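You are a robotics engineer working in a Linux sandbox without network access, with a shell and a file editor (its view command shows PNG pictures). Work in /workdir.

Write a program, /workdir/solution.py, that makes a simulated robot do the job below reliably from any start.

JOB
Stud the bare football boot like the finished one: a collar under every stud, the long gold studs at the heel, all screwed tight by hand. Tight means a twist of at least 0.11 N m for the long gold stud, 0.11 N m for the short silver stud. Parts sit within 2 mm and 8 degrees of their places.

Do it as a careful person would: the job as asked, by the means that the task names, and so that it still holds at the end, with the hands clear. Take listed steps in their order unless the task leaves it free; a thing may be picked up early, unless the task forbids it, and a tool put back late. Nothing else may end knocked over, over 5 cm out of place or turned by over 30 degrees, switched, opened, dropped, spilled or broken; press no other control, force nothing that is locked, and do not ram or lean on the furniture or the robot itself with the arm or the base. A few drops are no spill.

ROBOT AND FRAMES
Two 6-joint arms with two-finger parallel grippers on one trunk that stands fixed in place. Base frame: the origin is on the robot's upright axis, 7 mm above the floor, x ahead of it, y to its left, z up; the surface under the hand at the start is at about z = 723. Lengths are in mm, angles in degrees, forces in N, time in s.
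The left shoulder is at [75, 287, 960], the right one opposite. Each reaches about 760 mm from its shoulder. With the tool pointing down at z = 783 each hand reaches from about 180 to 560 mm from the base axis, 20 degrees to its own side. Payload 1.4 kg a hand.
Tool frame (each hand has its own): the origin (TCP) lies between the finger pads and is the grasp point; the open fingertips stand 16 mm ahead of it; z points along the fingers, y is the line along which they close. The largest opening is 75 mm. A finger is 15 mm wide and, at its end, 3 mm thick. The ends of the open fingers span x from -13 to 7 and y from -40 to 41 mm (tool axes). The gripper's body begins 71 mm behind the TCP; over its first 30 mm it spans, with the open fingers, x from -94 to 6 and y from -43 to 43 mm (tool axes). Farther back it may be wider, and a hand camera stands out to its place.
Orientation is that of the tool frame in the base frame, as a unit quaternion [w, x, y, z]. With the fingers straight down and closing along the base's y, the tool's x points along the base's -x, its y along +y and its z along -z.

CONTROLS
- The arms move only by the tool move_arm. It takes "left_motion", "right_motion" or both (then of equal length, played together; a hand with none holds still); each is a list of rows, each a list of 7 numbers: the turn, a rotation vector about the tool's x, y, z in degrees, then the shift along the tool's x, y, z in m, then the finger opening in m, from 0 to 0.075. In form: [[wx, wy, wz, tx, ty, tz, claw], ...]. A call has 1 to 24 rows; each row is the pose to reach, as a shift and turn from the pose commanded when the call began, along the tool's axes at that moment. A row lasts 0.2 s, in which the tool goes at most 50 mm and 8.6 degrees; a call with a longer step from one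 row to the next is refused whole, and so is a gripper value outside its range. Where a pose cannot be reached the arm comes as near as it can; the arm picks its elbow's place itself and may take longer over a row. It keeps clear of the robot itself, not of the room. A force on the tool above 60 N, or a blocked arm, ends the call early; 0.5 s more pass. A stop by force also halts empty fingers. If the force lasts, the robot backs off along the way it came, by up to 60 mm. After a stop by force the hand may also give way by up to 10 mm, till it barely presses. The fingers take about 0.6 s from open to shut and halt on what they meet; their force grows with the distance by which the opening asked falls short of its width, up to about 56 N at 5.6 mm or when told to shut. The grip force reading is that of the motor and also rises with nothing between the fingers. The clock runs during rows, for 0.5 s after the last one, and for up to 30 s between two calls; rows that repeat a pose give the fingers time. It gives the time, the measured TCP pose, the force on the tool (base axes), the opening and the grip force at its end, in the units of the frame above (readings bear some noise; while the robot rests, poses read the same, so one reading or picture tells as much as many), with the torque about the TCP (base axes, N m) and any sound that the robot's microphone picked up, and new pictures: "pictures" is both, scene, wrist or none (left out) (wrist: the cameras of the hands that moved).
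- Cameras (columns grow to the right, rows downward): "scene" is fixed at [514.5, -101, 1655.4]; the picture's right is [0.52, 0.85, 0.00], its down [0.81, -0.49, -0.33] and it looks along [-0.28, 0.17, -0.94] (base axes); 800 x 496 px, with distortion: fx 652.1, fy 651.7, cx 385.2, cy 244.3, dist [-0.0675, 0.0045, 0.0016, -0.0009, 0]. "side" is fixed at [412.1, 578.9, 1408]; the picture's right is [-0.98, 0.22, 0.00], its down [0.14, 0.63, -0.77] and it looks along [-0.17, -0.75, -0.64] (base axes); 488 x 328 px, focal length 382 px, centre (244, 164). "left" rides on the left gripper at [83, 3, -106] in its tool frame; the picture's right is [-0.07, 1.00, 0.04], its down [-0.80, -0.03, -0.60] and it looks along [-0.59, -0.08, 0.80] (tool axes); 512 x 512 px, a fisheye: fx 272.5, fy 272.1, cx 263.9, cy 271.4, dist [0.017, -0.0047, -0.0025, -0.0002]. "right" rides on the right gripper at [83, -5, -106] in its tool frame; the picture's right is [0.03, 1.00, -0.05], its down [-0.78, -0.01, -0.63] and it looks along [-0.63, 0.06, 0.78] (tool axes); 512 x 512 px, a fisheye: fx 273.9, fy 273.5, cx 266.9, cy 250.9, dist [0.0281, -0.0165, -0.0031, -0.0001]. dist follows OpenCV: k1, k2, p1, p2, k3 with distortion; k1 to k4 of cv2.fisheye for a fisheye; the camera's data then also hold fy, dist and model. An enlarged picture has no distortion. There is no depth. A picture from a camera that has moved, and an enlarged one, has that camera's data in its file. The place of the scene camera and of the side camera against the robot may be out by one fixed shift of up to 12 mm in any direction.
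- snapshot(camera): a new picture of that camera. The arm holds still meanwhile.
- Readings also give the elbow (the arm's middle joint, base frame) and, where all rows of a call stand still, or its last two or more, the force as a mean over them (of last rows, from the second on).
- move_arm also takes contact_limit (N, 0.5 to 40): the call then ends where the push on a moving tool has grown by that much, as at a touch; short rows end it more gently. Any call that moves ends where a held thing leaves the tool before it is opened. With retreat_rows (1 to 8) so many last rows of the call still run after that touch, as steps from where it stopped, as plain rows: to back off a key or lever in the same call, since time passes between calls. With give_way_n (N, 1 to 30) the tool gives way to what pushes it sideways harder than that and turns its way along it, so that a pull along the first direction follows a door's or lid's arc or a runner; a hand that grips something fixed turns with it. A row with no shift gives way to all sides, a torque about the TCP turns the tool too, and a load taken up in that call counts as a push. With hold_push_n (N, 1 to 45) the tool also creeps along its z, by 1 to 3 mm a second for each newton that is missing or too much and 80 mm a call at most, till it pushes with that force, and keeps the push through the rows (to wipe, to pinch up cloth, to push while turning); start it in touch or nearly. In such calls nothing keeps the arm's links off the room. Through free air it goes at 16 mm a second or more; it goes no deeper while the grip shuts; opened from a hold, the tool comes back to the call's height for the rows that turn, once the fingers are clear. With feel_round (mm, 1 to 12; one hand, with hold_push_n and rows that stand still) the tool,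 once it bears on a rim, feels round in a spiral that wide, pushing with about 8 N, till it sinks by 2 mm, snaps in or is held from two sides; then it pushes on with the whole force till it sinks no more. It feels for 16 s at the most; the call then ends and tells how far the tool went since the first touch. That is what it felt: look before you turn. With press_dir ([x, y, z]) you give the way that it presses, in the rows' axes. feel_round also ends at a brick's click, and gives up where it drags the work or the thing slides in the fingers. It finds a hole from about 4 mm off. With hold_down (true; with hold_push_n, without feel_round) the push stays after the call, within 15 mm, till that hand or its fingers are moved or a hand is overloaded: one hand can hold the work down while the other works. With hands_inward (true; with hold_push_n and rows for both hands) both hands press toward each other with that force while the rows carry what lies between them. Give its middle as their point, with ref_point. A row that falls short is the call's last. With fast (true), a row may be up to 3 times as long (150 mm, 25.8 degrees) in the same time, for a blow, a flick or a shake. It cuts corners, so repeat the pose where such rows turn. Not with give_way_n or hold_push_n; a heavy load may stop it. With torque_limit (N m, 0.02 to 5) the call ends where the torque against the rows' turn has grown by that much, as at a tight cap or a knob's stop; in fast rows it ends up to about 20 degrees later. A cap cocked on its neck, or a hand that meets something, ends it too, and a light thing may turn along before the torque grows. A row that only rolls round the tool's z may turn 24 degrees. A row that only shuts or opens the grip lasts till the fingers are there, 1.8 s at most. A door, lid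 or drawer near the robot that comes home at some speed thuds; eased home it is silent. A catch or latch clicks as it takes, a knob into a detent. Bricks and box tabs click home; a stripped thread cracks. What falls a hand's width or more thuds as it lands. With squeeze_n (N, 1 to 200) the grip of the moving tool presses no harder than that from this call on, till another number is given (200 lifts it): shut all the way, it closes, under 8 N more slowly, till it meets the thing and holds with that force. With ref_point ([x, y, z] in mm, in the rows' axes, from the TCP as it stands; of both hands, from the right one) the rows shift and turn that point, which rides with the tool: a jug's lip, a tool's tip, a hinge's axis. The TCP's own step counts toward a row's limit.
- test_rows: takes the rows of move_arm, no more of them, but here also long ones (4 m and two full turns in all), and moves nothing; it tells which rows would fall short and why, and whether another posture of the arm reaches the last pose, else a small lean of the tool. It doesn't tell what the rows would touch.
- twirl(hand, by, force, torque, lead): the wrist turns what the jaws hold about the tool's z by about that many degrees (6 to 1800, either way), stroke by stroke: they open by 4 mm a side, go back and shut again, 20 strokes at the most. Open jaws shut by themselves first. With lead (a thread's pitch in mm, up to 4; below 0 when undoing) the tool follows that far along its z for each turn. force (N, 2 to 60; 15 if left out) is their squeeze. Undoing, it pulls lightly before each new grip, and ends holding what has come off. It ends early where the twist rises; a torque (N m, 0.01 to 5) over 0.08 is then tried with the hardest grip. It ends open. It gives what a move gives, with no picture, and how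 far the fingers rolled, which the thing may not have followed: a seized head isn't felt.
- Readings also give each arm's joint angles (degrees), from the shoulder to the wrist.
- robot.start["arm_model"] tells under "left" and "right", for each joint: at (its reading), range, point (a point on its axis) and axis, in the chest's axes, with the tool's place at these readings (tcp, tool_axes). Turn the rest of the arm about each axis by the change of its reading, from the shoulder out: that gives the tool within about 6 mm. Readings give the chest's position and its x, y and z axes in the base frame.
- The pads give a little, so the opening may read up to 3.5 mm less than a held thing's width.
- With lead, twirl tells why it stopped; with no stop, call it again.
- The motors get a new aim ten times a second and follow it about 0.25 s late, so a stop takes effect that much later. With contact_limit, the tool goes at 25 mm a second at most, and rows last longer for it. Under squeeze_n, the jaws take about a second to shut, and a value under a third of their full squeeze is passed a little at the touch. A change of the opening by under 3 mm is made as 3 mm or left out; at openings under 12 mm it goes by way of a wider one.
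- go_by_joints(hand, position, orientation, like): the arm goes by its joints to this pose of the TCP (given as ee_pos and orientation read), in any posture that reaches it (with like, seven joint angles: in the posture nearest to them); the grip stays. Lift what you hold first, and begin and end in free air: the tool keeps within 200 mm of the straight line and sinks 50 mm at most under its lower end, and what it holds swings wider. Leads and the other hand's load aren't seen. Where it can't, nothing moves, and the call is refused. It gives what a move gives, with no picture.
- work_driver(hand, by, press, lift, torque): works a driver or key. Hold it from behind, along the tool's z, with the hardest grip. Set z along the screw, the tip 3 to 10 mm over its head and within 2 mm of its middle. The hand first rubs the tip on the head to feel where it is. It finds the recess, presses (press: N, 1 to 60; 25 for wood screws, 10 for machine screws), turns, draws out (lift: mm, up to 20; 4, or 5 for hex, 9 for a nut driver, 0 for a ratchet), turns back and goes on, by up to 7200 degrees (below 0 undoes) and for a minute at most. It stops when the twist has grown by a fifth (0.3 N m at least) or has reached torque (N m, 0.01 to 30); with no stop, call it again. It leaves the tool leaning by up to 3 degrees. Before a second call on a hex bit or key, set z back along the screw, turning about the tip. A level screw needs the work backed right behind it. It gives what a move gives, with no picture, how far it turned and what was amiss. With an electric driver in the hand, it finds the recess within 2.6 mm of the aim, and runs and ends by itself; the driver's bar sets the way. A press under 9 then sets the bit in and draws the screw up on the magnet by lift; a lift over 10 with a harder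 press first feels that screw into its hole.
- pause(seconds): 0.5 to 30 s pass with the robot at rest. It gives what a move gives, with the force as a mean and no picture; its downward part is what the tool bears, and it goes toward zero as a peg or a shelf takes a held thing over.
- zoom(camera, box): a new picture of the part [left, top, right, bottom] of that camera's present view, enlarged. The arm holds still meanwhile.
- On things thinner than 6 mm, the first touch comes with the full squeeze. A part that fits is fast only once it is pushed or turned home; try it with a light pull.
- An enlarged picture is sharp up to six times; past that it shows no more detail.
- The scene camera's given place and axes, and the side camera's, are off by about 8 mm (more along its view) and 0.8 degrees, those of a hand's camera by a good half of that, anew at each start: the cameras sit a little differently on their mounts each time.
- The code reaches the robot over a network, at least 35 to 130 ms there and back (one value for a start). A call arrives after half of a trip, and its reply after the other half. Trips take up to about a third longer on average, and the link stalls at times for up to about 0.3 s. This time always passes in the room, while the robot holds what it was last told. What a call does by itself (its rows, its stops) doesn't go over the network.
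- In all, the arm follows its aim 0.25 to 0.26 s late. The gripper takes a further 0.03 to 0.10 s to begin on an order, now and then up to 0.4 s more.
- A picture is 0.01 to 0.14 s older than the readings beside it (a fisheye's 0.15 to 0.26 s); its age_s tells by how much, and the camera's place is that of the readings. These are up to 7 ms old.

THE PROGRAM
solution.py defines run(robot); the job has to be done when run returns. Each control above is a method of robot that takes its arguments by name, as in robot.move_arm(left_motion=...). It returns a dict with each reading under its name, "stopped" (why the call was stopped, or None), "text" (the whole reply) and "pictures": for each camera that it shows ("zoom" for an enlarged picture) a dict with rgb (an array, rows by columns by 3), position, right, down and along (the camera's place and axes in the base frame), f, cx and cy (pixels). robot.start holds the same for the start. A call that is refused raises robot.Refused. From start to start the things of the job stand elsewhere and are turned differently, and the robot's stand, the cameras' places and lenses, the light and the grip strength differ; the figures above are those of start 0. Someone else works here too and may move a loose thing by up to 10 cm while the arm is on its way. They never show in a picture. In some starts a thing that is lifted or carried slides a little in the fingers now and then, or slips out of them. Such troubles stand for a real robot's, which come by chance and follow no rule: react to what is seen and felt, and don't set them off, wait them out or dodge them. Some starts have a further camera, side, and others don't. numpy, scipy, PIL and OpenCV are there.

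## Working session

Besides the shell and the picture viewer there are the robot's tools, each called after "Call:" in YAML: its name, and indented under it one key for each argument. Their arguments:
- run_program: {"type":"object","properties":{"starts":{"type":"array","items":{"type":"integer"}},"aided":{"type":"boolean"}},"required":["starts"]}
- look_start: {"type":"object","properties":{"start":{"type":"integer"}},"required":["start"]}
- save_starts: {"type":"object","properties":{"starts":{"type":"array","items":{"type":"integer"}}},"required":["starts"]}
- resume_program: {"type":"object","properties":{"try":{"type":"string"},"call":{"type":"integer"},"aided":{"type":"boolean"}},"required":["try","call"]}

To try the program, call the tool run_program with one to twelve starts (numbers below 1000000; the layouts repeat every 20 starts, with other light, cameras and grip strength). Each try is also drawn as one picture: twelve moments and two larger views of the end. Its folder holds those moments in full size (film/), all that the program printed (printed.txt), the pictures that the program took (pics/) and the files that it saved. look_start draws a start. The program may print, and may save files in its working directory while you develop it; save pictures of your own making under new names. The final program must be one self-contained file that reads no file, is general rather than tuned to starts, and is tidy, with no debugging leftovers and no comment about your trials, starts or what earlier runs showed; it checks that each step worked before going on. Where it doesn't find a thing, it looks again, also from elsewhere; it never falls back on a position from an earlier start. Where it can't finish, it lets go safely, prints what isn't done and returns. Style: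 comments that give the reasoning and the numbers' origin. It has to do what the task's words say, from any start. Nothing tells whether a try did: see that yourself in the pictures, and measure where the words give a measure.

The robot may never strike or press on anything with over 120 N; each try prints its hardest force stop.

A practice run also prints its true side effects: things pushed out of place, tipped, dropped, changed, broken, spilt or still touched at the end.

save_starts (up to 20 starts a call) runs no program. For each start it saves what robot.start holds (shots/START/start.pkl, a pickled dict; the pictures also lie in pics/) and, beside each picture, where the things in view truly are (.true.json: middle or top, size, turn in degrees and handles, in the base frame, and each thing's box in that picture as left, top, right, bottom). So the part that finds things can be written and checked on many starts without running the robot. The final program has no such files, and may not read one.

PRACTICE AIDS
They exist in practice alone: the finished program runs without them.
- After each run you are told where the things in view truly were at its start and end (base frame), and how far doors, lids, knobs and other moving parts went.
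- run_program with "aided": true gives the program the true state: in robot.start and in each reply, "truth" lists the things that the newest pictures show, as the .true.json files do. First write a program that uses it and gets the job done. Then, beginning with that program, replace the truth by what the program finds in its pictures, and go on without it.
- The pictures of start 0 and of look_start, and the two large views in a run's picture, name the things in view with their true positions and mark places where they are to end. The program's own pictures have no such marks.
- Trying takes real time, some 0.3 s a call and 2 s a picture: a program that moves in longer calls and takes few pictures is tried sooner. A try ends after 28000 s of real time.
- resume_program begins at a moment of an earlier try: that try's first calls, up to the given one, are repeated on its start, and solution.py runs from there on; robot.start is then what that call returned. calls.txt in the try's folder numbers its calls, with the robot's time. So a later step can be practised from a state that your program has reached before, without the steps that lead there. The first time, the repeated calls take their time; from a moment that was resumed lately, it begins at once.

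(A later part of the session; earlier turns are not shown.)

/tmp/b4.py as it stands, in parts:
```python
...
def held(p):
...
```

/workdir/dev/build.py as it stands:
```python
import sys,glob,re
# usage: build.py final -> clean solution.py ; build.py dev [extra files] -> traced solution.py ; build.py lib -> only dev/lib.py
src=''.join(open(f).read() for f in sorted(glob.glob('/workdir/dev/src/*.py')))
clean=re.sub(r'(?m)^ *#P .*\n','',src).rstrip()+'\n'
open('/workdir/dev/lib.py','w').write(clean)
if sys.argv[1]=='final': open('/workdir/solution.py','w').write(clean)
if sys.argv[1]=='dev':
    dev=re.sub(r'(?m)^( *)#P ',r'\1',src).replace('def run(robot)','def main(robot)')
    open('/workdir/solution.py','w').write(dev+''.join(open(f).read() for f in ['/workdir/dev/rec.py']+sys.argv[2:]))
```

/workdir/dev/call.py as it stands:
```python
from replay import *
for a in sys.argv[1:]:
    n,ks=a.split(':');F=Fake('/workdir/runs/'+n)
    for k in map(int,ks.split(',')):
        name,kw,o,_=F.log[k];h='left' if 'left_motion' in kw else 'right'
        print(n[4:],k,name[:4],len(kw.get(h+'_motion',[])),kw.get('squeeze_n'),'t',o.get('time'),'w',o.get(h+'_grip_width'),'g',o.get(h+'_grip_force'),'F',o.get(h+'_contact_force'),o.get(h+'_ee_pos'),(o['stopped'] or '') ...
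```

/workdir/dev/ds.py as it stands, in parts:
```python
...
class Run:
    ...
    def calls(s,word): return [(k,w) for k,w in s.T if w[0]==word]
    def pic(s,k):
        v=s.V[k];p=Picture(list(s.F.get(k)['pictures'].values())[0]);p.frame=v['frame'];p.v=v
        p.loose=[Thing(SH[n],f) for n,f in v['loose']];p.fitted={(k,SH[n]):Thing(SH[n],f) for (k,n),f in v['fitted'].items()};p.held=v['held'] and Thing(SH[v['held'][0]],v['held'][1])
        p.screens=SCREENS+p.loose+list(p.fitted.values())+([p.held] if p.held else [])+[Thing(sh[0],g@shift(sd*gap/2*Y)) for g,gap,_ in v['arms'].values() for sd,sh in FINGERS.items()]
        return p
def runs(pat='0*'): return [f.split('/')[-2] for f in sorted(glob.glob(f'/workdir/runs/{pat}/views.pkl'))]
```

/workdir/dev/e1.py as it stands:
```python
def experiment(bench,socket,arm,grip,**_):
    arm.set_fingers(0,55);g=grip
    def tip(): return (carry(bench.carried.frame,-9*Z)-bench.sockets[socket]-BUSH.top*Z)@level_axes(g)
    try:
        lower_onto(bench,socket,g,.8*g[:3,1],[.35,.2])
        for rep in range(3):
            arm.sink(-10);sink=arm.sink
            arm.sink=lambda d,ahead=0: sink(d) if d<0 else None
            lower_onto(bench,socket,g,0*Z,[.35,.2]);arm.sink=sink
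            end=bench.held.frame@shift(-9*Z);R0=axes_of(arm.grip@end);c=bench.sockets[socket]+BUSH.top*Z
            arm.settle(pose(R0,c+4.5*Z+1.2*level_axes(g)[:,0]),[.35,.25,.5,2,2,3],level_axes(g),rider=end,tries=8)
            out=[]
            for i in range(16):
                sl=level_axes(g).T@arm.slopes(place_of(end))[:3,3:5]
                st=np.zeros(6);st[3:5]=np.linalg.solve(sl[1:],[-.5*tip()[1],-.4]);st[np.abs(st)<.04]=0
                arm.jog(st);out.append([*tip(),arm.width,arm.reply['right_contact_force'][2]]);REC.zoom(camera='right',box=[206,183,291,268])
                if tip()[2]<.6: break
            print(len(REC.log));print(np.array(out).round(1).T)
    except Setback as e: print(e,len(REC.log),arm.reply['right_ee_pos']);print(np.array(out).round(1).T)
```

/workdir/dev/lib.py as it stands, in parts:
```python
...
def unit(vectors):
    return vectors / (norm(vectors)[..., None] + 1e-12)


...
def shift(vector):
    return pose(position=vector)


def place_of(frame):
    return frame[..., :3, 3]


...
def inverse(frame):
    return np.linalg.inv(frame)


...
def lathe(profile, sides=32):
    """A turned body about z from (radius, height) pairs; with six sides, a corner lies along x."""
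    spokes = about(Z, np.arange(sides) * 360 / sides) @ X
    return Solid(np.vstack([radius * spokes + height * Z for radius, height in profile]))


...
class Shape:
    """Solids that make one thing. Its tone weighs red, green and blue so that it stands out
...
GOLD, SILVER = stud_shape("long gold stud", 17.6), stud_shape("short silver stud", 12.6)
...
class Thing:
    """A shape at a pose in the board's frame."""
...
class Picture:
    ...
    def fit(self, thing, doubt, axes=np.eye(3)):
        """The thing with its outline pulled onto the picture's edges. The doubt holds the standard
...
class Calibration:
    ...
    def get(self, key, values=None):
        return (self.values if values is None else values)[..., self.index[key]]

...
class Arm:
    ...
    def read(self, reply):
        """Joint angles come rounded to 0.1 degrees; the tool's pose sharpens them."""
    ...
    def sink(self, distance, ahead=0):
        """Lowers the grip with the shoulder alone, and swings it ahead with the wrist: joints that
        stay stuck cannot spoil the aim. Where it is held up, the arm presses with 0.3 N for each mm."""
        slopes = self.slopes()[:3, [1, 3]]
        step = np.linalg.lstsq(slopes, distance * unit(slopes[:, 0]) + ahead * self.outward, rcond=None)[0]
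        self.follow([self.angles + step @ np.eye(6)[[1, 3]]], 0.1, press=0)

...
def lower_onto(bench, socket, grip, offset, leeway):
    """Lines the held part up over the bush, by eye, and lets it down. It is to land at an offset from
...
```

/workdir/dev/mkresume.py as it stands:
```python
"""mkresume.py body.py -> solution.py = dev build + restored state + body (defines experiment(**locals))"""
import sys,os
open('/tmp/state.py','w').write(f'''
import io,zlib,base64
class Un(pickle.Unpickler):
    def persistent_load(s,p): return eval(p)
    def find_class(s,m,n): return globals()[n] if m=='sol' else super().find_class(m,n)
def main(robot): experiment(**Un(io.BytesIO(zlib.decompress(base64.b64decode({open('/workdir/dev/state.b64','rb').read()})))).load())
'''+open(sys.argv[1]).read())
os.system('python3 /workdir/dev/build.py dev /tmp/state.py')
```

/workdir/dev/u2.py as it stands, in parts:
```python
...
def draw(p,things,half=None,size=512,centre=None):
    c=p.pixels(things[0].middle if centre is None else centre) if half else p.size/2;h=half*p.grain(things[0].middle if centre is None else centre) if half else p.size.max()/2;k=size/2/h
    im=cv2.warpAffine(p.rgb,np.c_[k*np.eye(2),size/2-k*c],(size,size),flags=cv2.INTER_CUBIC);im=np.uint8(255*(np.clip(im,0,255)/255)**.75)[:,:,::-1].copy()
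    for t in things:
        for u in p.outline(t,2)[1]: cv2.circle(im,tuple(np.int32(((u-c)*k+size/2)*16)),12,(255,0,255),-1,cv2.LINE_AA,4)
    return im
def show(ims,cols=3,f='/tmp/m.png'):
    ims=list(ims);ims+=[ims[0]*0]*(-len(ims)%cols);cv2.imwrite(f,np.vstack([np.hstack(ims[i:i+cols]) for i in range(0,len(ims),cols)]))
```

Call:
resume_program:
  try: "025_start47"
  call: 1474

```text
start 47: the program ran to its end; ended at 2029 s after 53 calls; force stops 0; side effects: fb stud0 is still touched; picture: runs/034_start47/film.png
truly, at the start (base frame, mm): stud collar middle [315.0, 115.0, 751.0], turned -82.0 degrees; stud collar middle [323.0, 62.0, 751.0], turned -82.0 degrees; stud collar middle [330.0, 9.0, 751.0], turned -82.0 degrees; stud collar middle [368.0, 123.0, 751.0], turned -82.0 degrees; stud collar middle [376.0, 70.0, 751.0], turned -82.0 degrees; stud collar middle [383.0, 17.0, 751.0], turned -82.0 degrees; long gold stud middle [395.0, -105.0, 747.0], turned 38.0 degrees; long gold stud middle [453.0, -228.0, 747.0], turned 67.0 degrees; short silver stud middle [271.0, -46.0, 738.0], turned 2.0 degrees; short silver stud middle [342.0, -132.0, 747.0], turned 155.0 degrees; short silver stud middle [402.0, -170.0, 747.0], turned 42.0 degrees; short silver stud middle [464.0, -286.0, 747.0], turned -164.0 degrees; finished football boot middle [486.0, 179.0, 829.0], turned -82.0 degrees; bare football boot middle [529.0, -125.0, 818.0], turned -82.0 degrees; boot work board middle [437.0, 10.0, 743.0], turned -82.0 degrees
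truly, at the end (base frame, mm): stud collar middle [561.0, -147.0, 896.0], turned -124.0 degrees; stud collar middle [565.0, -195.0, 896.0], turned -126.0 degrees; stud collar middle [514.0, -202.0, 896.0], turned -113.0 degrees; stud collar middle [494.0, -33.0, 896.0], turned -97.0 degrees; stud collar middle [536.0, -26.0, 896.0], turned -130.0 degrees; stud collar middle [504.0, -155.0, 896.0], turned -113.0 degrees; long gold stud middle [494.0, -33.0, 909.0], turned 110.0 degrees; long gold stud middle [535.0, -27.0, 904.0], turned -117.0 degrees; short silver stud middle [562.0, -146.0, 902.0], turned -96.0 degrees; short silver stud middle [341.0, -132.0, 747.0], turned 155.0 degrees; short silver stud middle [566.0, -195.0, 902.0], turned -42.0 degrees; bare football boot middle [529.0, -123.0, 818.0], turned -82.0 degrees; boot work board middle [436.0, 10.0, 743.0], turned -82.0 degrees; finished football boot middle [486.0, 179.0, 829.0], turned -82.0 degrees
a long gold stud could not be lined up with its socket 54 [491.3, -43.4, 907.7]
^^^^^^^^^^^^^^^^^^^^^^^^^^^^^^^^^^^^^^^^^^^^^^^^^^^^^^^^^^^^^^^^^^^^^^^^^^^^^^^^^^^^^^^^^^^^^^^^^^^^^^^^^^^^^^^^^^^^^^^^^^^^^^^^^^^^^^^^^^^^^^^^^^^^^^^^^^^^^^^^^^^^^^^^^^^^^^^^^^^^^^^^^^^^^^^^^^^^^^^^^^^^^^^^^^^^^^^^^^^^^^^^^^^^^^^^^^^^^^^^^^^^^^^^^^^^^^^^^^^^^
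  File "solution.py", line 2309, in experiment
    except Setback as e: print(e,len(REC.log),arm.reply['right_ee_pos']);print(np.array(out).round(1).T)
                                                                                        ^^^
UnboundLocalError: cannot access local variable 'out' where it is not associated with a value
```

```bash
cd /workdir && dev/tr 034_start47 12 34 'settle|look' | cut -c1-100; dev/py dev/call.py 034_start47:17,18,21,24,27,30,33 | cut -c1-150
```

```text
[15] held [38.5 35.74 32.3] [.14 . .03 . -.48] gap 12.45
[15] off [-.25 -.03 7.44]
[16] down [.32 .24 .31]
[19] held [28.55 25.42 24.78] [-1.07 -.05 -.3 -2.07 .33] gap 12.15
[19] off [-.86 .04 .07]
[22] held [28.5 24.4 23.67] [-.23 -.01 -. .16 .11] gap 11.96
[22] off [-1.19 .05 .01]
[25] held [24.7 21.42 26.14] [.03 .01 -.01 .18 .14] gap 11.66
[25] off [-1.43 .06 .12]
[28] held [26.1 35.7 32.09] [-.54 .01 -.05 1.44 1.76] gap 11.66
[28] off [-2.24 .05 -.1]
[31] held [39.55 18.79 33.32] [.54 .04 .03 .13 -.76] gap 11.16
[31] off [-1.84 .05 .05]
[34] held [37. 28.6 28.6] [-.44 -.03 -.05 -.01 .32] gap 10.86
[34] off [-2.56 .04 -.18]
start47 17 move 8 None t 2001.0 w 12.2 g 58.0 F [3.6, 2.6, -2.9] [492.0, -43.7, 907.3]  []
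start47 18 snap 0 None t None w None g None F None None  []
start47 21 snap 0 None t None w None g None F None None  []
start47 24 snap 0 None t None w None g None F None None  []
start47 27 snap 0 None t None w None g None F None None  []
start47 30 snap 0 None t None w None g None F None None  []
start47 33 snap 0 None t None w None g None F None None  []
```

```bash
cd /workdir && python3 - <<'E'
s=open('dev/e1.py').read()
s=s.replace("        lower_onto(bench,socket,g,.8*g[:3,1],[.35,.2])\n","        out=[]\n").replace("arm.sink(-10);sink=arm.sink","rep and arm.sink(-16);sink=arm.sink")
open('dev/e1.py','w').write(s)
E
python3 dev/mkresume.py dev/e1.py
```

```text
(no output)
```

Call:
resume_program:
  try: "025_start47"
  call: 1474

```text
start 47: the program ran to its end; ended at 2048 s after 86 calls; force stops 0; side effects: fb stud0 is still touched; picture: runs/035_start47/film.png
truly, at the start (base frame, mm): stud collar middle [315.0, 115.0, 751.0], turned -82.0 degrees; stud collar middle [323.0, 62.0, 751.0], turned -82.0 degrees; stud collar middle [330.0, 9.0, 751.0], turned -82.0 degrees; stud collar middle [368.0, 123.0, 751.0], turned -82.0 degrees; stud collar middle [376.0, 70.0, 751.0], turned -82.0 degrees; stud collar middle [383.0, 17.0, 751.0], turned -82.0 degrees; long gold stud middle [395.0, -105.0, 747.0], turned 38.0 degrees; long gold stud middle [453.0, -228.0, 747.0], turned 67.0 degrees; short silver stud middle [271.0, -46.0, 738.0], turned 2.0 degrees; short silver stud middle [342.0, -132.0, 747.0], turned 155.0 degrees; short silver stud middle [402.0, -170.0, 747.0], turned 42.0 degrees; short silver stud middle [464.0, -286.0, 747.0], turned -164.0 degrees; finished football boot middle [486.0, 179.0, 829.0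], turned -82.0 degrees; bare football boot middle [529.0, -125.0, 818.0], turned -82.0 degrees; boot work board middle [437.0, 10.0, 743.0], turned -82.0 degrees
truly, at the end (base frame, mm): stud collar middle [561.0, -147.0, 896.0], turned -124.0 degrees; stud collar middle [565.0, -195.0, 896.0], turned -126.0 degrees; stud collar middle [514.0, -202.0, 896.0], turned -113.0 degrees; stud collar middle [495.0, -33.0, 896.0], turned -97.0 degrees; stud collar middle [536.0, -26.0, 896.0], turned -130.0 degrees; stud collar middle [504.0, -155.0, 896.0], turned -113.0 degrees; long gold stud middle [494.0, -33.0, 909.0], turned 170.0 degrees; long gold stud middle [536.0, -27.0, 904.0], turned -117.0 degrees; short silver stud middle [562.0, -146.0, 902.0], turned -97.0 degrees; short silver stud middle [341.0, -132.0, 747.0], turned 155.0 degrees; short silver stud middle [566.0, -195.0, 902.0], turned -42.0 degrees; bare football boot middle [529.0, -123.0, 818.0], turned -82.0 degrees; boot work board middle [436.0, 10.0, 743.0], turned -82.0 degrees; finished football boot middle [486.0, 179.0, 829.0], turned -82.0 degrees
50
[[ 1.3  1.3  0.7  0.1 -0.5 -0.5 -0.5 -0.6 -1.2 -1.3 -1.3 -1.4 -1.4 -1.6 -1.5 -1.4]
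 [-0.1 -0.1  0.1 -0.5 -0.3 -0.3 -0.3 -0.3 -0.6 -0.9 -1.1 -1.3 -1.4 -1.4 -1.2 -1.4]
 [ 4.   4.   3.4  2.6  2.   2.   2.   1.9  1.3  1.2  1.2  1.   1.   0.8  0.9  1. ]
 [12.5 12.5 12.5 12.5 10.9 10.9 10.9 10.9 11.2 10.9 10.9 10.9 10.9 10.9 10.9 10.9]
 [ 0.3  0.3 -1.7 -1.6 -0.8 -0.5 -0.4 -1.7 -1.1 -2.1 -1.6 -0.6 -1.3 -0.8 -0.9 -1.3]]
a long gold stud could not be lined up with its socket 87 [490.8, -44.9, 908.1]
[[ 1.3  1.3  0.7  0.1 -0.5 -0.5 -0.5 -0.6 -1.2 -1.3 -1.3 -1.4 -1.4 -1.6 -1.5 -1.4]
 [-0.1 -0.1  0.1 -0.5 -0.3 -0.3 -0.3 -0.3 -0.6 -0.9 -1.1 -1.3 -1.4 -1.4 -1.2 -1.4]
 [ 4.   4.   3.4  2.6  2.   2.   2.   1.9  1.3  1.2  1.2  1.   1.   0.8  0.9  1. ]
 [12.5 12.5 12.5 12.5 10.9 10.9 10.9 10.9 11.2 10.9 10.9 10.9 10.9 10.9 10.9 10.9]
 [ 0.3  0.3 -1.7 -1.6 -0.8 -0.5 -0.4 -1.7 -1.1 -2.1 -1.6 -0.6 -1.3 -0.8 -0.9 -1.3]]
```

```bash
cd /workdir && dev/py dev/replay.py 035_start47 4 420 23 25 27 49 && cp /tmp/m.png /tmp/exp3.png; dev/tr 035_start47 49 56 'settle|look' | cut -c1-100
```

```text
[52] held [33.6 31.45 28.86] [.23 -.04 -.9 -.13 1.07] gap 10.86
[52] off [-1.34 .13 -.13]
[55] held [32.95 28.01 28.43] [-.09 .04 .01 .09 .06] gap 10.86
[55] off [-1.55 .23 -.12]
```

View /tmp/exp3.png

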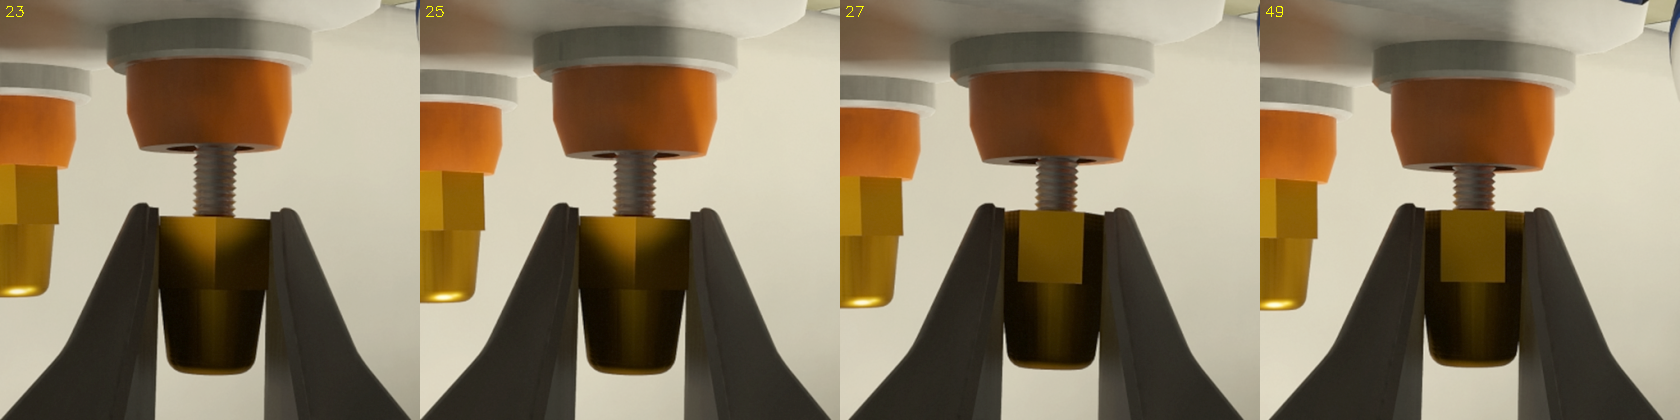

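```bash
cd /workdir && cat > dev/along.py <<'E'
import sys,re,glob,numpy as np
R=[]
for d in sorted(glob.glob(f'/workdir/runs/{sys.argv[1]}*')):
    c=None
    for l in open(d+'/trace.txt'):
        try: v=[np.array(x.split(),float) for x in re.findall(r'\[([-\d. e]*)\]',l)]
        except: continue
        w=l.split()
        if len(w)<2: continue
        if w[1]=='bring': c=np.zeros(5) if 'stud' in l else None;gold='gold' in l;c0=v[1];n=0;h=float(w[w.index('hold')+1])
        elif c is None: continue
        elif w[1]=='held':
            c+=v[2];g=float(w[-1]);n+=1
            if n==1: c1=c.copy()
        elif w[1]=='off': off=v[1]
        elif w[1]=='down': dn=v[1]
        elif w[1]=='turned': R.append((int(d[-2:]),gold,h,c0[0],c1[0],c[0],c[2],c[3],off[0],dn[0]-off[0],dn[1]-off[1],dn[2],g,float(w[-1])));c=None
R=np.array(R);np.set_printoptions(precision=2,suppress=True,linewidth=150,threshold=10**6)
R=R[(R[:,12]>12.2)&(np.abs(R[:,2]-58)<6)]
for g in(0,1):
    C=R[R[:,1]==g];print(g,len(C));print(np.percentile(C[:,3:12],[10,50,90],axis=0))
ok=R[:,13]>12;print(np.corrcoef(R[ok][:,[5,9]].T)[0,1],np.polyfit(R[ok,5],R[ok,9],1))
for a,b in zip([-9,-.5,0,.5,1],[-.5,0,.5,1,9]):
    k=(R[:,5]>=a)&(R[:,5]<b);print(a,b,k.sum(),(~ok&k).sum(),np.median(R[k,9]).round(2),R[k,9].std().round(2))
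for s in np.unique(R[:,0]): k=R[:,0]==s;print(int(s),R[k,5].round(1),R[k,9].round(1),R[k,11].round(1),(~ok[k]).astype(int))
E
dev/py dev/along.py '02[45]'; sed -n 60,214p dev/src/30_pictures.py
```

```text
0 54
[[-2.12 -0.02 -0.26 -0.48 -0.55 -0.36 -0.41 -0.3  -0.93]
 [-1.59  0.56  0.6   0.07  0.75  0.01 -0.15  0.11 -0.03]
 [-1.12  1.19  1.03  0.95  2.92  0.51  0.29  0.34  0.65]]
1 31
[[-1.98  0.79  0.43 -0.24 -0.1  -0.45 -0.15 -0.21 -0.86]
 [-1.62  1.6   1.51  0.18  0.94 -0.07  0.28  0.05  0.13]
 [-1.05  2.35  2.06  0.99  2.48  0.17  1.19  0.44  0.74]]
0.40447615368702844 [ 0.24 -0.1 ]
-9 -0.5 4 1 -0.22 0.38
-0.5 0 7 2 -0.38 0.51
0 0.5 18 3 -0.06 0.58
0.5 1 26 2 -0.09 0.32
1 9 30 8 0.33 0.56
40 [2.  2.7 0.2 0.9 1.1 1. ] [ 0.2  0.4 -0.1 -0.2 -0.1  0. ] [0.1 0.4 0.9 0.8 0.3 0.6] [0 0 0 0 0 0]
41 [2.4 0.8 0.2 0.9 0.4] [ 0.4  0.  -0.4  0.3  0.1] [-0.2 -0.3  0.   0.2  0.1] [0 0 0 0 0]
42 [1.8 1.9 0.2 0.2] [ 0.4  0.4  0.6 -0.2] [-0.4  0.8  0.2 -0.8] [0 0 0 0]
43 [-0.3  0.8  0.2] [-0.8 -0.   0.3] [-0.2 -0.2 -0.4] [0 0 0]
44 [1.7 0.9 0.6 0.7] [ 1.9 -0.8 -0.1  0.3] [ 0.2  0.   0.4 -0. ] [1 1 0 0]
45 [0.4 0.6 1.8 0.6] [ 2.1 -0.1  0.4  0.2] [ 0.7 -0.8  0.6 -0.9] [0 0 1 0]
46 [ 2.2 -2.1  0.1] [ 0.  -1.1 -0.2] [ 0.6 -1.  -0.4] [0 1 0]
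47 [1.5 0.3 0.6] [ 0.9  0.2 -0.2] [ 0.7  0.2 -0. ] [1 0 0]
48 [1.5 0.2 0.6 0.7 2.5] [ 1.2 -0.   0.   0.   1.1] [ 0.3 -0.  -0.2 -0.2  0.7] [1 0 0 0 0]
49 [1.7 0.7 0.6 2.  0.9] [ 1.8 -0.2  0.1  0.4 -0. ] [ 0.2 -0.4 -0.6  0.  -0.2] [0 0 0 0 0]
50 [2.  0.5 0.8] [ 0.1 -0.2  0.5] [-0.9 -0.9 -1. ] [0 0 0]
51 [ 1.  1. -0.] [-0.1 -0.1 -0.4] [ 0.6 -0.9 -1.3] [0 0 1]
52 [ 2.1  1.2 -0.6  0.3  0.1  0.9] [ 1.1  0.4 -0.1 -0.5 -0.2 -0.6] [0.7 0.6 0.7 0.8 0.2 0.4] [0 0 0 1 0 1]
53 [ 1.3  0.9  1.3  0.6 -0.2] [-0.3 -0.2 -0.2 -0.2 -0.4] [-1.5 -0.9 -1.1 -0.3 -1.4] [0 0 0 0 0]
54 [ 1.9  1.9 -0.7  1.2] [ 0.1  0.4 -0.2 -0.2] [-0.6 -0.  -0.3 -0.4] [0 0 0 0]
55 [ 0.3 -0.2  0.3  0.3 -0.3] [ 0.2 -0.  -0.4 -0.4 -0.2] [0.7 0.1 0.  0.5 0.1] [0 0 0 0 0]
62 [ 1.3  0.6 -0.4  0.6 -1. ] [-0.1 -0.  -1.6 -0.2 -0.2] [-0.6 -0.4 -0.4 -0.3 -0.4] [0 0 1 0 0]
64 [ 1.  -0.2  2.1  0.1  0.6  0.6] [ 0.3 -0.   0.7 -0.2  0.2  0.8] [0.6 0.4 1.3 0.5 0.1 1.1] [1 0 1 1 0 0]
65 [0.6 0.2 0.1 1.5 1.5 1. ] [-0.2  0.2 -0.   0.3 -0.2 -0.2] [-1.  -1.3 -0.8  0.8 -0.  -0.9] [0 0 1 1 1 0]
                for solid in screen.shape.solids:
                    shown &= ~solid.hides(carry(back, eye), carry(back, points), 0.5)
        return shown

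    def colours(self, pixels):
        flat = np.float32(pixels).reshape(-1, pixels.shape[-2], 2)
        found = cv2.remap(self.rgb, flat, None, cv2.INTER_LINEAR, borderMode=cv2.BORDER_REPLICATE)
        return found.reshape(pixels.shape[:-1] + (3,))

    def outline(self, thing, density=1, creases=False):
        """The thing's visible edges: points in its own frame, their pixels and the normals there."""
        shape, eye = thing.shape, carry(inverse(thing.frame), place_of(self.frame))
        creases = creases or shape.tone is None
        edges = [solid.edges(eye, shape.spacing / density, creases) for solid in shape.solids]
        points, across = map(np.vstack, zip(*edges))
        keep = self.shows(carry(thing.frame, points), thing)
        # In its own tone, a thing shows no edge against another part of itself.
        beyond = points if creases else points + 2 * shape.radius * unit(points - eye)
        for solid in shape.solids:
            keep &= ~solid.hides(eye, beyond, -0.05)
        points, across = points[keep], across[keep]
        pixels = self.pixels(carry(thing.frame, points))
        along = self.pixels(carry(thing.frame, points + 0.01 * np.cross(across, unit(points - eye)))) - pixels
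        return points, pixels, unit(np.c_[-along[:, 1], along[:, 0]])

    def edge_offsets(self, pixels, normals, reach, tone):
        """How far along each normal the best edge lies, to a fraction of a pixel; NaN for none."""
        steps = np.arange(-reach - 2, reach + 2.01, 0.25)
        profile = self.colours(pixels[:, None] + normals[:, None] * steps[:, None])
        fall, steps = profile[:, :-8] - profile[:, 8:], steps[4:-4]
        fall = norm(fall) if tone is None else fall @ tone
        peak = (fall / (1 + (steps / reach) ** 2)).argmax(1)
        height = fall[np.arange(len(peak)), peak]
        weight = np.maximum(fall - 0.6 * height[:, None], 1e-9) * (np.abs(steps - steps[peak, None]) < 2.5)
        found = (height > 4) & (np.abs(steps[peak]) < reach + 0.5)  # grain makes steps of 3 grey levels
        return np.where(found, weight @ steps / weight.sum(1), np.nan)

    def best_match(self, things, radius):
        """Slides the outlines of the things (one thing, in several poses) over the picture by up
        to radius mm. Gives the share of the best outline that lies on edges, its thing and its shift."""
        outlines = [(thing, *self.outline(thing)[1:]) for thing in things]
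        outlines = [outline for outline in outlines if len(outline[1]) >= 10]
        if not outlines:
            return 0.0, things[0], np.zeros(2)
        pixels, tone = np.vstack([outline[1] for outline in outlines]), things[0].shape.tone
        zoom = min(2.0, 48 / np.ptp(pixels, axis=0).max())  # coarse enough to forgive a pose 5 degrees out
        span = int(radius * self.grain(things[0].middle) * zoom) + 1
        corner = np.floor(pixels.min(0) - (span + 3) / zoom)
        size = (pixels.max(0) + (span + 3) / zoom - corner).astype(int) + 2
        patch = cv2.warpAffine(self.rgb, np.c_[np.eye(2), -corner], tuple(size), borderMode=cv2.BORDER_REPLICATE)
        patch = cv2.GaussianBlur(cv2.resize(patch, None, fx=zoom, fy=zoom, interpolation=cv2.INTER_AREA), (0, 0), 0.6)
        down, right = np.gradient(patch if tone is None else (patch @ tone)[..., None], axis=(0, 1))
        strength = np.hypot(norm(down), norm(right))
        scale = cv2.dilate(strength, np.ones((3, 3))) + 2
        maps = []
        for cos, sin, _ in about(Z, np.arange(16) * 22.5) @ X:
            fall = -cos * right - sin * down
            agreement = (norm(fall) if tone is None else fall[..., 0]) - norm(cos * down - sin * right)
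            maps.append(np.maximum(agreement, 0) / scale)
        windows = np.lib.stride_tricks.sliding_window_view(np.float32(maps), (2 * span + 1,) * 2, axis=(1, 2))
        best = (0.0, things[0], np.zeros(2))
        for thing, pixels, normals in outlines:
            columns, rows = np.rint((pixels - corner + 0.5) * zoom - 0.5 - span).astype(int).T
            ways = np.rint(np.degrees(np.arctan2(normals[:, 1], normals[:, 0])) / 22.5).astype(int) % 16
            scores = windows[ways, rows, columns].mean(0)
            if scores.max() > best[0]:
                row, column = np.unravel_index(scores.argmax(), scores.shape)
                best = (float(scores.max()), thing, (np.array([column, row]) - span) / zoom)
        return best

    def evidence(self, thing):
        """For how many mm of the thing's outline the picture has an edge of the same direction,
        beyond the third that chance gives in a busy place."""
        _, pixels, normals = self.outline(thing, 3, creases=True)
        if not len(pixels):
            return 0.0
        step = max(1.0, 0.25 * self.grain(thing.middle))
        across, along = step * normals, step * normals @ [[0, 1], [-1, 0]]

        def change(at, way):
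            return norm(self.colours(at + way) - self.colours(at - way))

        beside = (change(pixels + 2.5 * across, across) + change(pixels - 2.5 * across, across)) / 2
        found = change(pixels, across) > 2.5 + np.maximum(2 * change(pixels, along), beside)
        return (found - 0.3).sum() * thing.shape.spacing / 3

    def sight(self, thing, radius):
        """The pixel of a thing's middle, from its whole outline; None if it is not seen within radius mm."""
        _, pixels, normals = self.outline(thing)
        if len(pixels) < 15 or np.ptp(pixels, axis=0).min() < 2.5:
            return None
        moved = self.best_match([thing], radius)[2]
        reach = max(1.5, np.ptp(pixels, axis=0).max() / 30)
        offsets = self.edge_offsets(pixels + moved, normals, reach, thing.shape.tone)
        found = np.isfinite(offsets)
        if found.mean() < 0.6:
            return None
        slopes = np.c_[normals, np.ones(len(normals))][found] * 6 / reach  # a shift, and a swelling by blur
        offsets = offsets[found] * 6 / reach
        fit, spread = refine(lambda rows: rows @ slopes.T - offsets, np.zeros(3),
                             np.diag([4, 4, 0.1]) * reach ** 2, rounds=2)
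        if (np.abs(slopes @ fit - offsets) < 2.5).sum() < 0.6 * len(pixels) or np.trace(spread) > (reach / 6) ** 2:
            return None
        return self.pixels(thing.middle) + moved + fit[:2]

    def slid(self, thing, moved, plane):
        """The thing shifted within a plane (given by its normal) so that its image moves so far."""
        eye, ray = place_of(self.frame), self.rays(self.pixels(thing.middle) + moved)[0]
        goal = eye + ray * ((thing.middle - eye) @ plane) / (ray @ plane)
        return Thing(thing.shape, shift(goal - thing.middle) @ thing.frame)

    def orange_spots(self, redness):
        """The middles of the patches that have so many times as much red as green."""
        red, green, blue = np.moveaxis(self.rgb, 2, 0)
        mask = (red + 5 > redness * (green + 5)) & (red > 1.27 * redness * blue) & (red > 45)
        mask = cv2.morphologyEx(np.uint8(mask), cv2.MORPH_CLOSE, np.ones((3, 3)))
        _, _, stats, middles = cv2.connectedComponentsWithStats(mask)
        return middles[1:][stats[1:, cv2.CC_STAT_AREA] > 12]

    def corner_spots(self, grain):
        """The pixels round which edges run in all directions, the strongest first: not the straight
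        edges of board and rack, but any small thing."""
        down, right = np.gradient(cv2.GaussianBlur(np.sqrt(self.rgb), (0, 0), 0.5 * grain) * grain, axis=(0, 1))
        xx, xy, yy = (cv2.GaussianBlur((a * b).sum(2), (0, 0), 4.5 * grain)
                      for a, b in ((right, right), (right, down), (down, down)))
        weakest = (xx + yy) / 2 - np.hypot((xx - yy) / 2, xy)
        peaks = weakest == cv2.dilate(weakest, np.ones((2 * int(7 * grain) + 1,) * 2))
        rows, columns = np.nonzero(peaks & (weakest > 0.05))  # silver on the grey board gives 0.1 and more
        return np.c_[columns, rows][np.argsort(-weakest[rows, columns])]

    def fit(self, thing, doubt, axes=np.eye(3)):
        """The thing with its outline pulled onto the picture's edges. The doubt holds the standard
        deviations of its pose, as a shift along and a turn about the axes."""
        values, pivot = np.zeros(6), pose(axes, thing.waist)

        def frames(rows):
            return pivot @ nudge(pose(), rows) @ inverse(pivot) @ thing.frame

        for reach in np.array([0.8, 0.45, 0.25, 0.2]) * self.grain(thing.middle):
            points, pixels, normals = self.outline(Thing(thing.shape, frames(values)), 3)
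            if len(points) < 15:
                break
            offsets = self.edge_offsets(pixels, normals, max(1.2, reach), thing.shape.tone)
            found = np.isfinite(offsets)
            if found.sum() < 15:
                break

            def misfit(rows):
                across = ((self.pixels(carry(frames(rows), points)) - pixels) * normals).sum(-1)
                return (across - offsets)[:, found] / max(0.4, reach / 3)

            values = refine(misfit, np.zeros(6), np.diag(np.square(doubt, dtype=float)), values, rounds=2)[0]
        return Thing(thing.shape, frames(values))
```

```bash
cd /workdir && cat dev/ds.py dev/mkds.py; sed -n 1,60p dev/u2.py | cut -c1-220
```

```text
from replay import *
from multiprocessing import Pool
SH={s.name:s for s in (COLLAR,GOLD,SILVER)}
class Run:
    def __init__(s,name):
        s.d='/workdir/runs/'+name;s.V=pickle.load(open(s.d+'/views.pkl','rb'));s.F=Fake(s.d)
        s.T=[(int(l.split(']')[0][1:]),l.split()[1:]) for l in open(s.d+'/trace.txt') if l[0]=='[']
    def calls(s,word): return [(k,w) for k,w in s.T if w[0]==word]
    def pic(s,k):
        v=s.V[k];p=Picture(list(s.F.get(k)['pictures'].values())[0]);p.frame=v['frame'];p.v=v
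        p.loose=[Thing(SH[n],f) for n,f in v['loose']];p.fitted={(k,SH[n]):Thing(SH[n],f) for (k,n),f in v['fitted'].items()};p.held=v['held'] and Thing(SH[v['held'][0]],v['held'][1])
        p.screens=SCREENS+p.loose+list(p.fitted.values())+([p.held] if p.held else [])+[Thing(sh[0],g@shift(sd*gap/2*Y)) for g,gap,_ in v['arms'].values() for sd,sh in FINGERS.items()]
        return p
def runs(pat='0*'): return [f.split('/')[-2] for f in sorted(glob.glob(f'/workdir/runs/{pat}/views.pkl'))]
# replays runs and stores, per picture, the camera frame and the bench state -> views.pkl
from replay import *
from multiprocessing import Pool
def one(d):
    if os.path.exists(d+'/views.pkl'): return
    g={};exec(compile(open(d+'/solution.py').read(),'sol','exec'),g);V={};F=Fake(d);old=g['Bench'].picture
    T=lambda t:t and (t.shape.name,t.frame)
    def picture(b,name,point=None,radius=0):
        p=old(b,name,point,radius)
        if V: l=V[max(V)];l['frame']=l.pop('p').frame
        V[F.k]=dict(p=p,name=name,point=point,before=p.frame,loose=[T(t) for t in b.loose],fitted={(int(k[0]),k[1].name):t.frame for k,t in b.fitted.items()},held=T(b.carried) if b.held else None,
                    arms={h:(a.grip,a.gap,a.angles) for h,a in b.arms.items()},values=b.calibration.values.copy(),working=b.working and b.working.hand)
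        return p
    g['Bench'].picture=picture;g['print']=lambda *a:None
    try: g['run'](F)
    except Exception as e: print(d,repr(e)[:80])
    l=V[max(V)];l['frame']=l.pop('p').frame
    pickle.dump(V,open(d+'/views.pkl','wb'));print(d,len(V),F.k,len(F.log),flush=True)
if __name__=='__main__': Pool(2).map(one,sys.argv[1:],1)
from lib import *
import pickle,json,glob,time,sys,os
np.set_printoptions(precision=2,suppress=True,linewidth=170)
def data(f):
    p=json.load(open(f[:-4]+'.json'));p['rgb']=cv2.imread(f)[:,:,::-1].copy();return p
def start(s): return pickle.load(open(f'/workdir/shots/{s}/start.pkl','rb'))
def truth(s):
    T={}
    for f in glob.glob(f'/workdir/shots/{s%20}/pics/*.true.json'):
        for t in json.load(open(f))['things']: T[(t['name'],tuple(t['centre']))]=t
    return list(T.values())
def board(s):
    T=truth(s);g=lambda n:[t for t in T if t['name'].startswith(n)]
    b=g('boot work')[0];d=np.array(g('finished')[0]['centre'])-g('bare')[0]['centre']
    return np.array([*b['centre'][:2],g('bare')[0]['foot_top_z'][0],0,0,np.degrees(np.arctan2(d[1],d[0]))-90]),b['size'][0]/620
def draw(p,things,half=None,size=512,centre=None):
    c=p.pixels(things[0].middle if centre is None else centre) if half else p.size/2;h=half*p.grain(things[0].middle if centre is None else centre) if half else p.size.max()/2;k=size/2/h
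    im=cv2.warpAffine(p.rgb,np.c_[k*np.eye(2),size/2-k*c],(size,size),flags=cv2.INTER_CUBIC);im=np.uint8(255*(np.clip(im,0,255)/255)**.75)[:,:,::-1].copy()
    for t in things:
        for u in p.outline(t,2)[1]: cv2.circle(im,tuple(np.int32(((u-c)*k+size/2)*16)),12,(255,0,255),-1,cv2.LINE_AA,4)
    return im
def show(ims,cols=3,f='/tmp/m.png'):
    ims=list(ims);ims+=[ims[0]*0]*(-len(ims)%cols);cv2.imwrite(f,np.vstack([np.hstack(ims[i:i+cols]) for i in range(0,len(ims),cols)]))
```

```bash
cd /workdir && cat > dev/h1.py <<'E'
from ds import *
import re
for nm in('long g','short'):
    a=np.array([re.findall(r'\[([-\d. e]*)\]',l)[-1].split() for f in glob.glob('/workdir/runs/025*/trace.txt') for l in open(f) if ' fitted '+nm in l],float);print(nm,len(a),np.percentile(a[:,0],[10,50,90]),np.percentile(a[a[:,2]>11.5,0],[10,50,90]))
ims=[]
for n in('025_start47','025_start48','025_start49'):
    r=Run(n);ks=[k-1 for k,w in r.calls('down') if r.V.get(k-1) and r.V[k-1]['held'] and r.V[k-1]['held'][0]!='collar']
    for k in ks[:2]:
        p=r.pic(k);g=p.v['arms'][p.v['working']][0];side=g[:3,1];ah=unit(np.cross(side,np.cross(p.held.waist-place_of(p.frame),side)));A=np.c_[ah,side,np.cross(ah,side)]
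        f=p.fit(p.held,[1,.5,1,1,1,3],A);ims.append(draw(p,[f],16,600))
show(ims[::2]+ims[1::2],3,'/tmp/h1.png')
E
dev/py dev/h1.py
```

```text
long g 554 [-0.71  0.06  1.31] [-0.79 -0.12  1.34]
short 997 [-1.76 -0.7   0.29] [-1.46 -0.68  0.32]
```

View /tmp/h1.png

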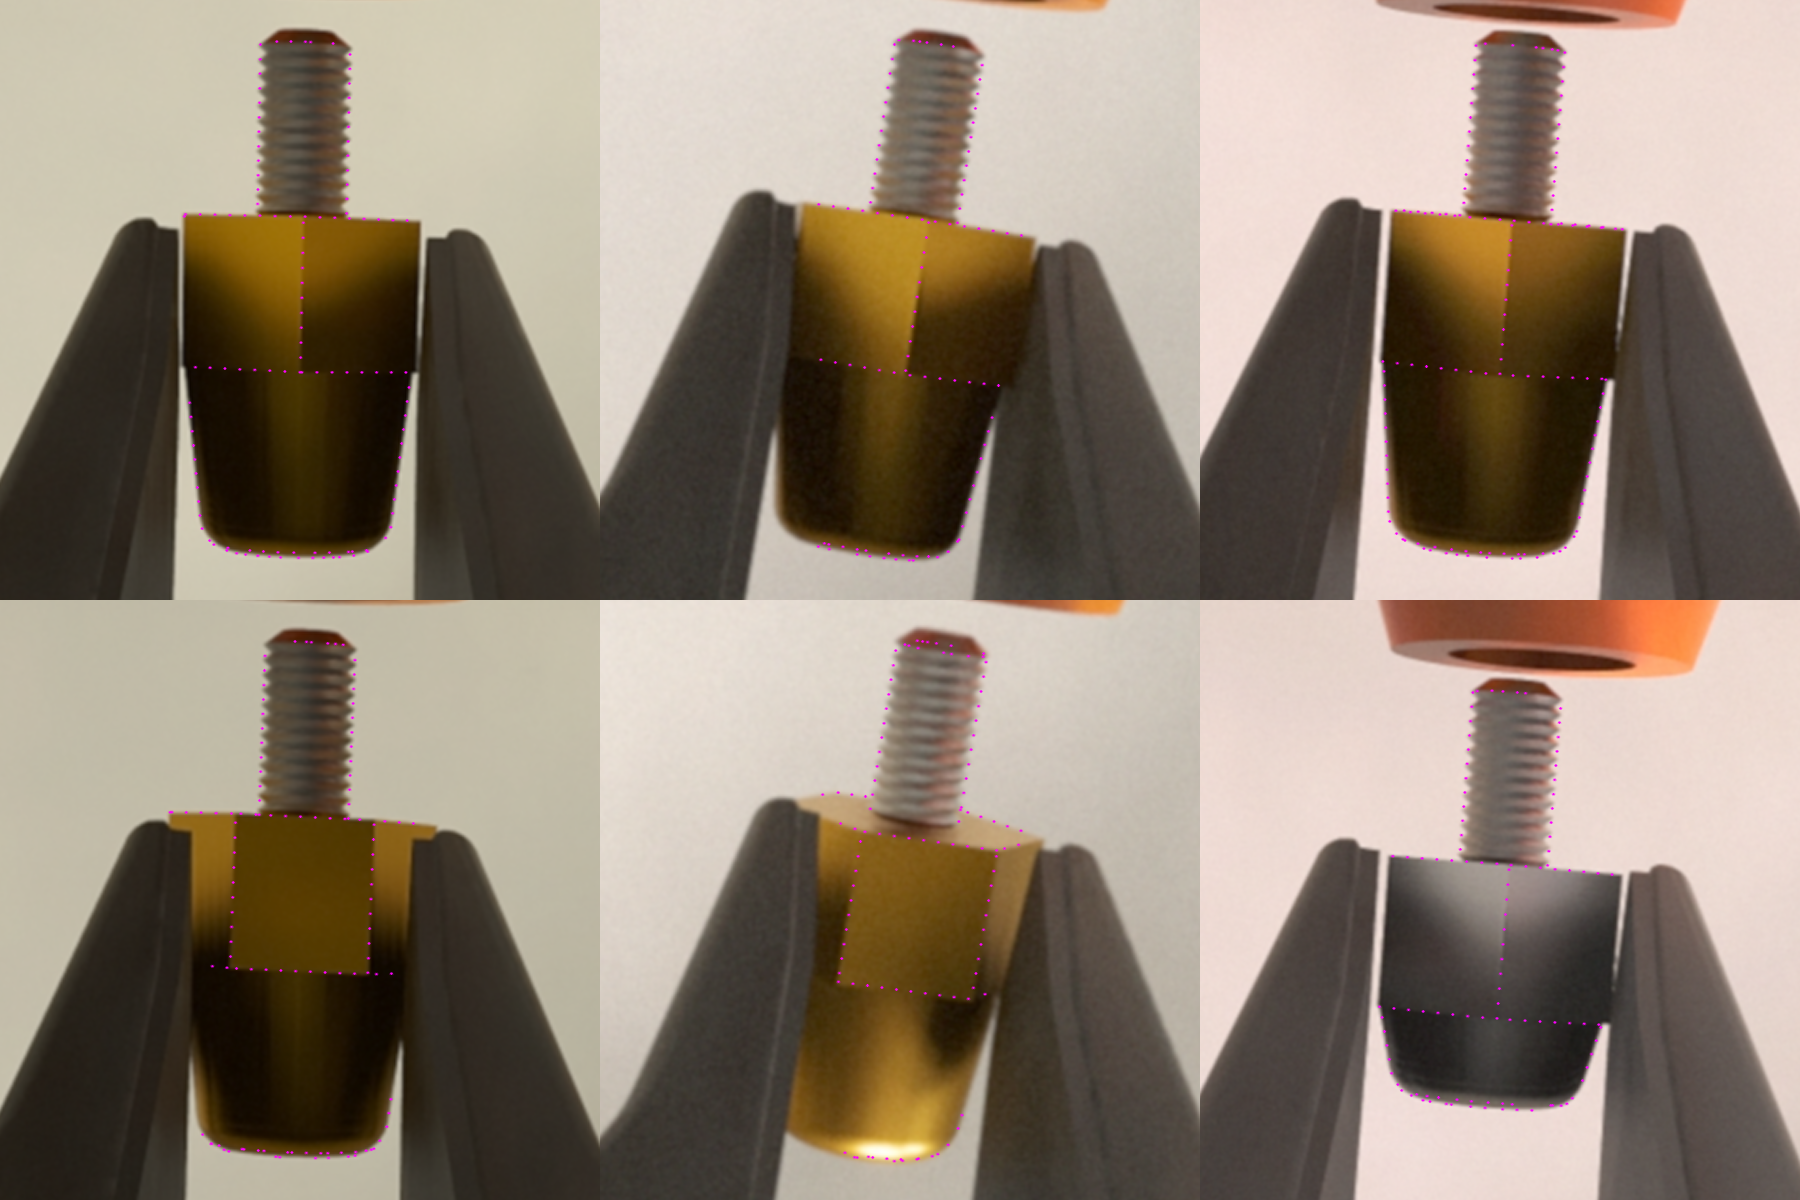

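```bash
cd /workdir && cat > dev/h2.py <<'E'
from ds import *
def shp(h,tip,name):
    return Shape(name,[lathe([(7,0),(7,7.8)],6),lathe([(5.5,7),(5.98,7.7),(5.05,h-1.2),(4.5,h-.35),(3.7,h)]),lathe([(2.35,-9),(2.35,1)]+([(1.55,-tip)] if tip else []))])
VAR=[(17.6,12.6,0),(17.4,12.5,0),(17.6,12.6,9.65),(17.4,12.5,9.65),(17.4,12.5,9.5)]
def one(n):
    r=Run(n);out=[];on=0
    for k,w in r.T:
        if w[0]=='bring': on='stud' in w;h0=None
        elif w[0]=='down': on=0
        elif w[0]=='held' and on and r.V[k]['held']:
            p=r.pic(k);p.frame=p.v['before'];g=p.v['arms'][p.v['working']][0]
            if h0 is None: h0=inverse(g)@p.held.frame;k0=k;continue
            side=g[:3,1];ah=unit(np.cross(side,np.cross(p.held.waist-place_of(p.frame),side)));A=np.c_[ah,side,np.cross(ah,side)];gold=p.held.shape is GOLD
            p.screens.remove(p.held);w0=Thing(GOLD,g@h0).waist;row=[int(n[-2:]),k0,gold]
            for v in VAR:
                t=Thing(shp(v[1-gold],v[2],'x'),shift(ah*((w0-p.held.waist)@ah))@p.held.frame);t=p.fit(p.fit(t,[1,.5,1,1,1,3],A),[1,.5,1,1,1,3],A);row.append((t.waist-w0)@ah)
            out.append(row)
    return out
if __name__=='__main__':
    R=np.array(sum(Pool(2).map(one,runs('02[45]*'),1),[]));print(len(R))
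    for g in(0,1):
        C=R[R[:,2]==g];print(np.percentile(C[:,3:],[10,25,50,75,90],axis=0))
        ids=C[:,0]*1e4+C[:,1];print('within',np.mean([C[ids==i,3:].std(0,ddof=1) for i in np.unique(ids) if (ids==i).sum()>1],0))
E
timeout 560 dev/py dev/h2.py
```

```text
216
[[-0.7  -1.17 -0.68 -1.18 -1.44]
 [-0.1  -0.7  -0.07 -0.59 -0.91]
 [ 0.4  -0.13  0.3  -0.21 -0.54]
 [ 0.93  0.43  0.91  0.38  0.21]
 [ 1.76  1.18  1.66  1.21  0.92]]
within [0.26 0.27 0.22 0.21 0.23]
[[ 0.31 -0.79 -0.02 -0.96 -0.81]
 [ 1.05 -0.01  0.81 -0.09 -0.27]
 [ 1.82  0.82  1.47  0.63  0.43]
 [ 1.98  1.1   1.9   0.99  0.92]
 [ 2.41  1.47  2.28  1.46  1.29]]
within [0.2  0.21 0.14 0.17 0.16]
```

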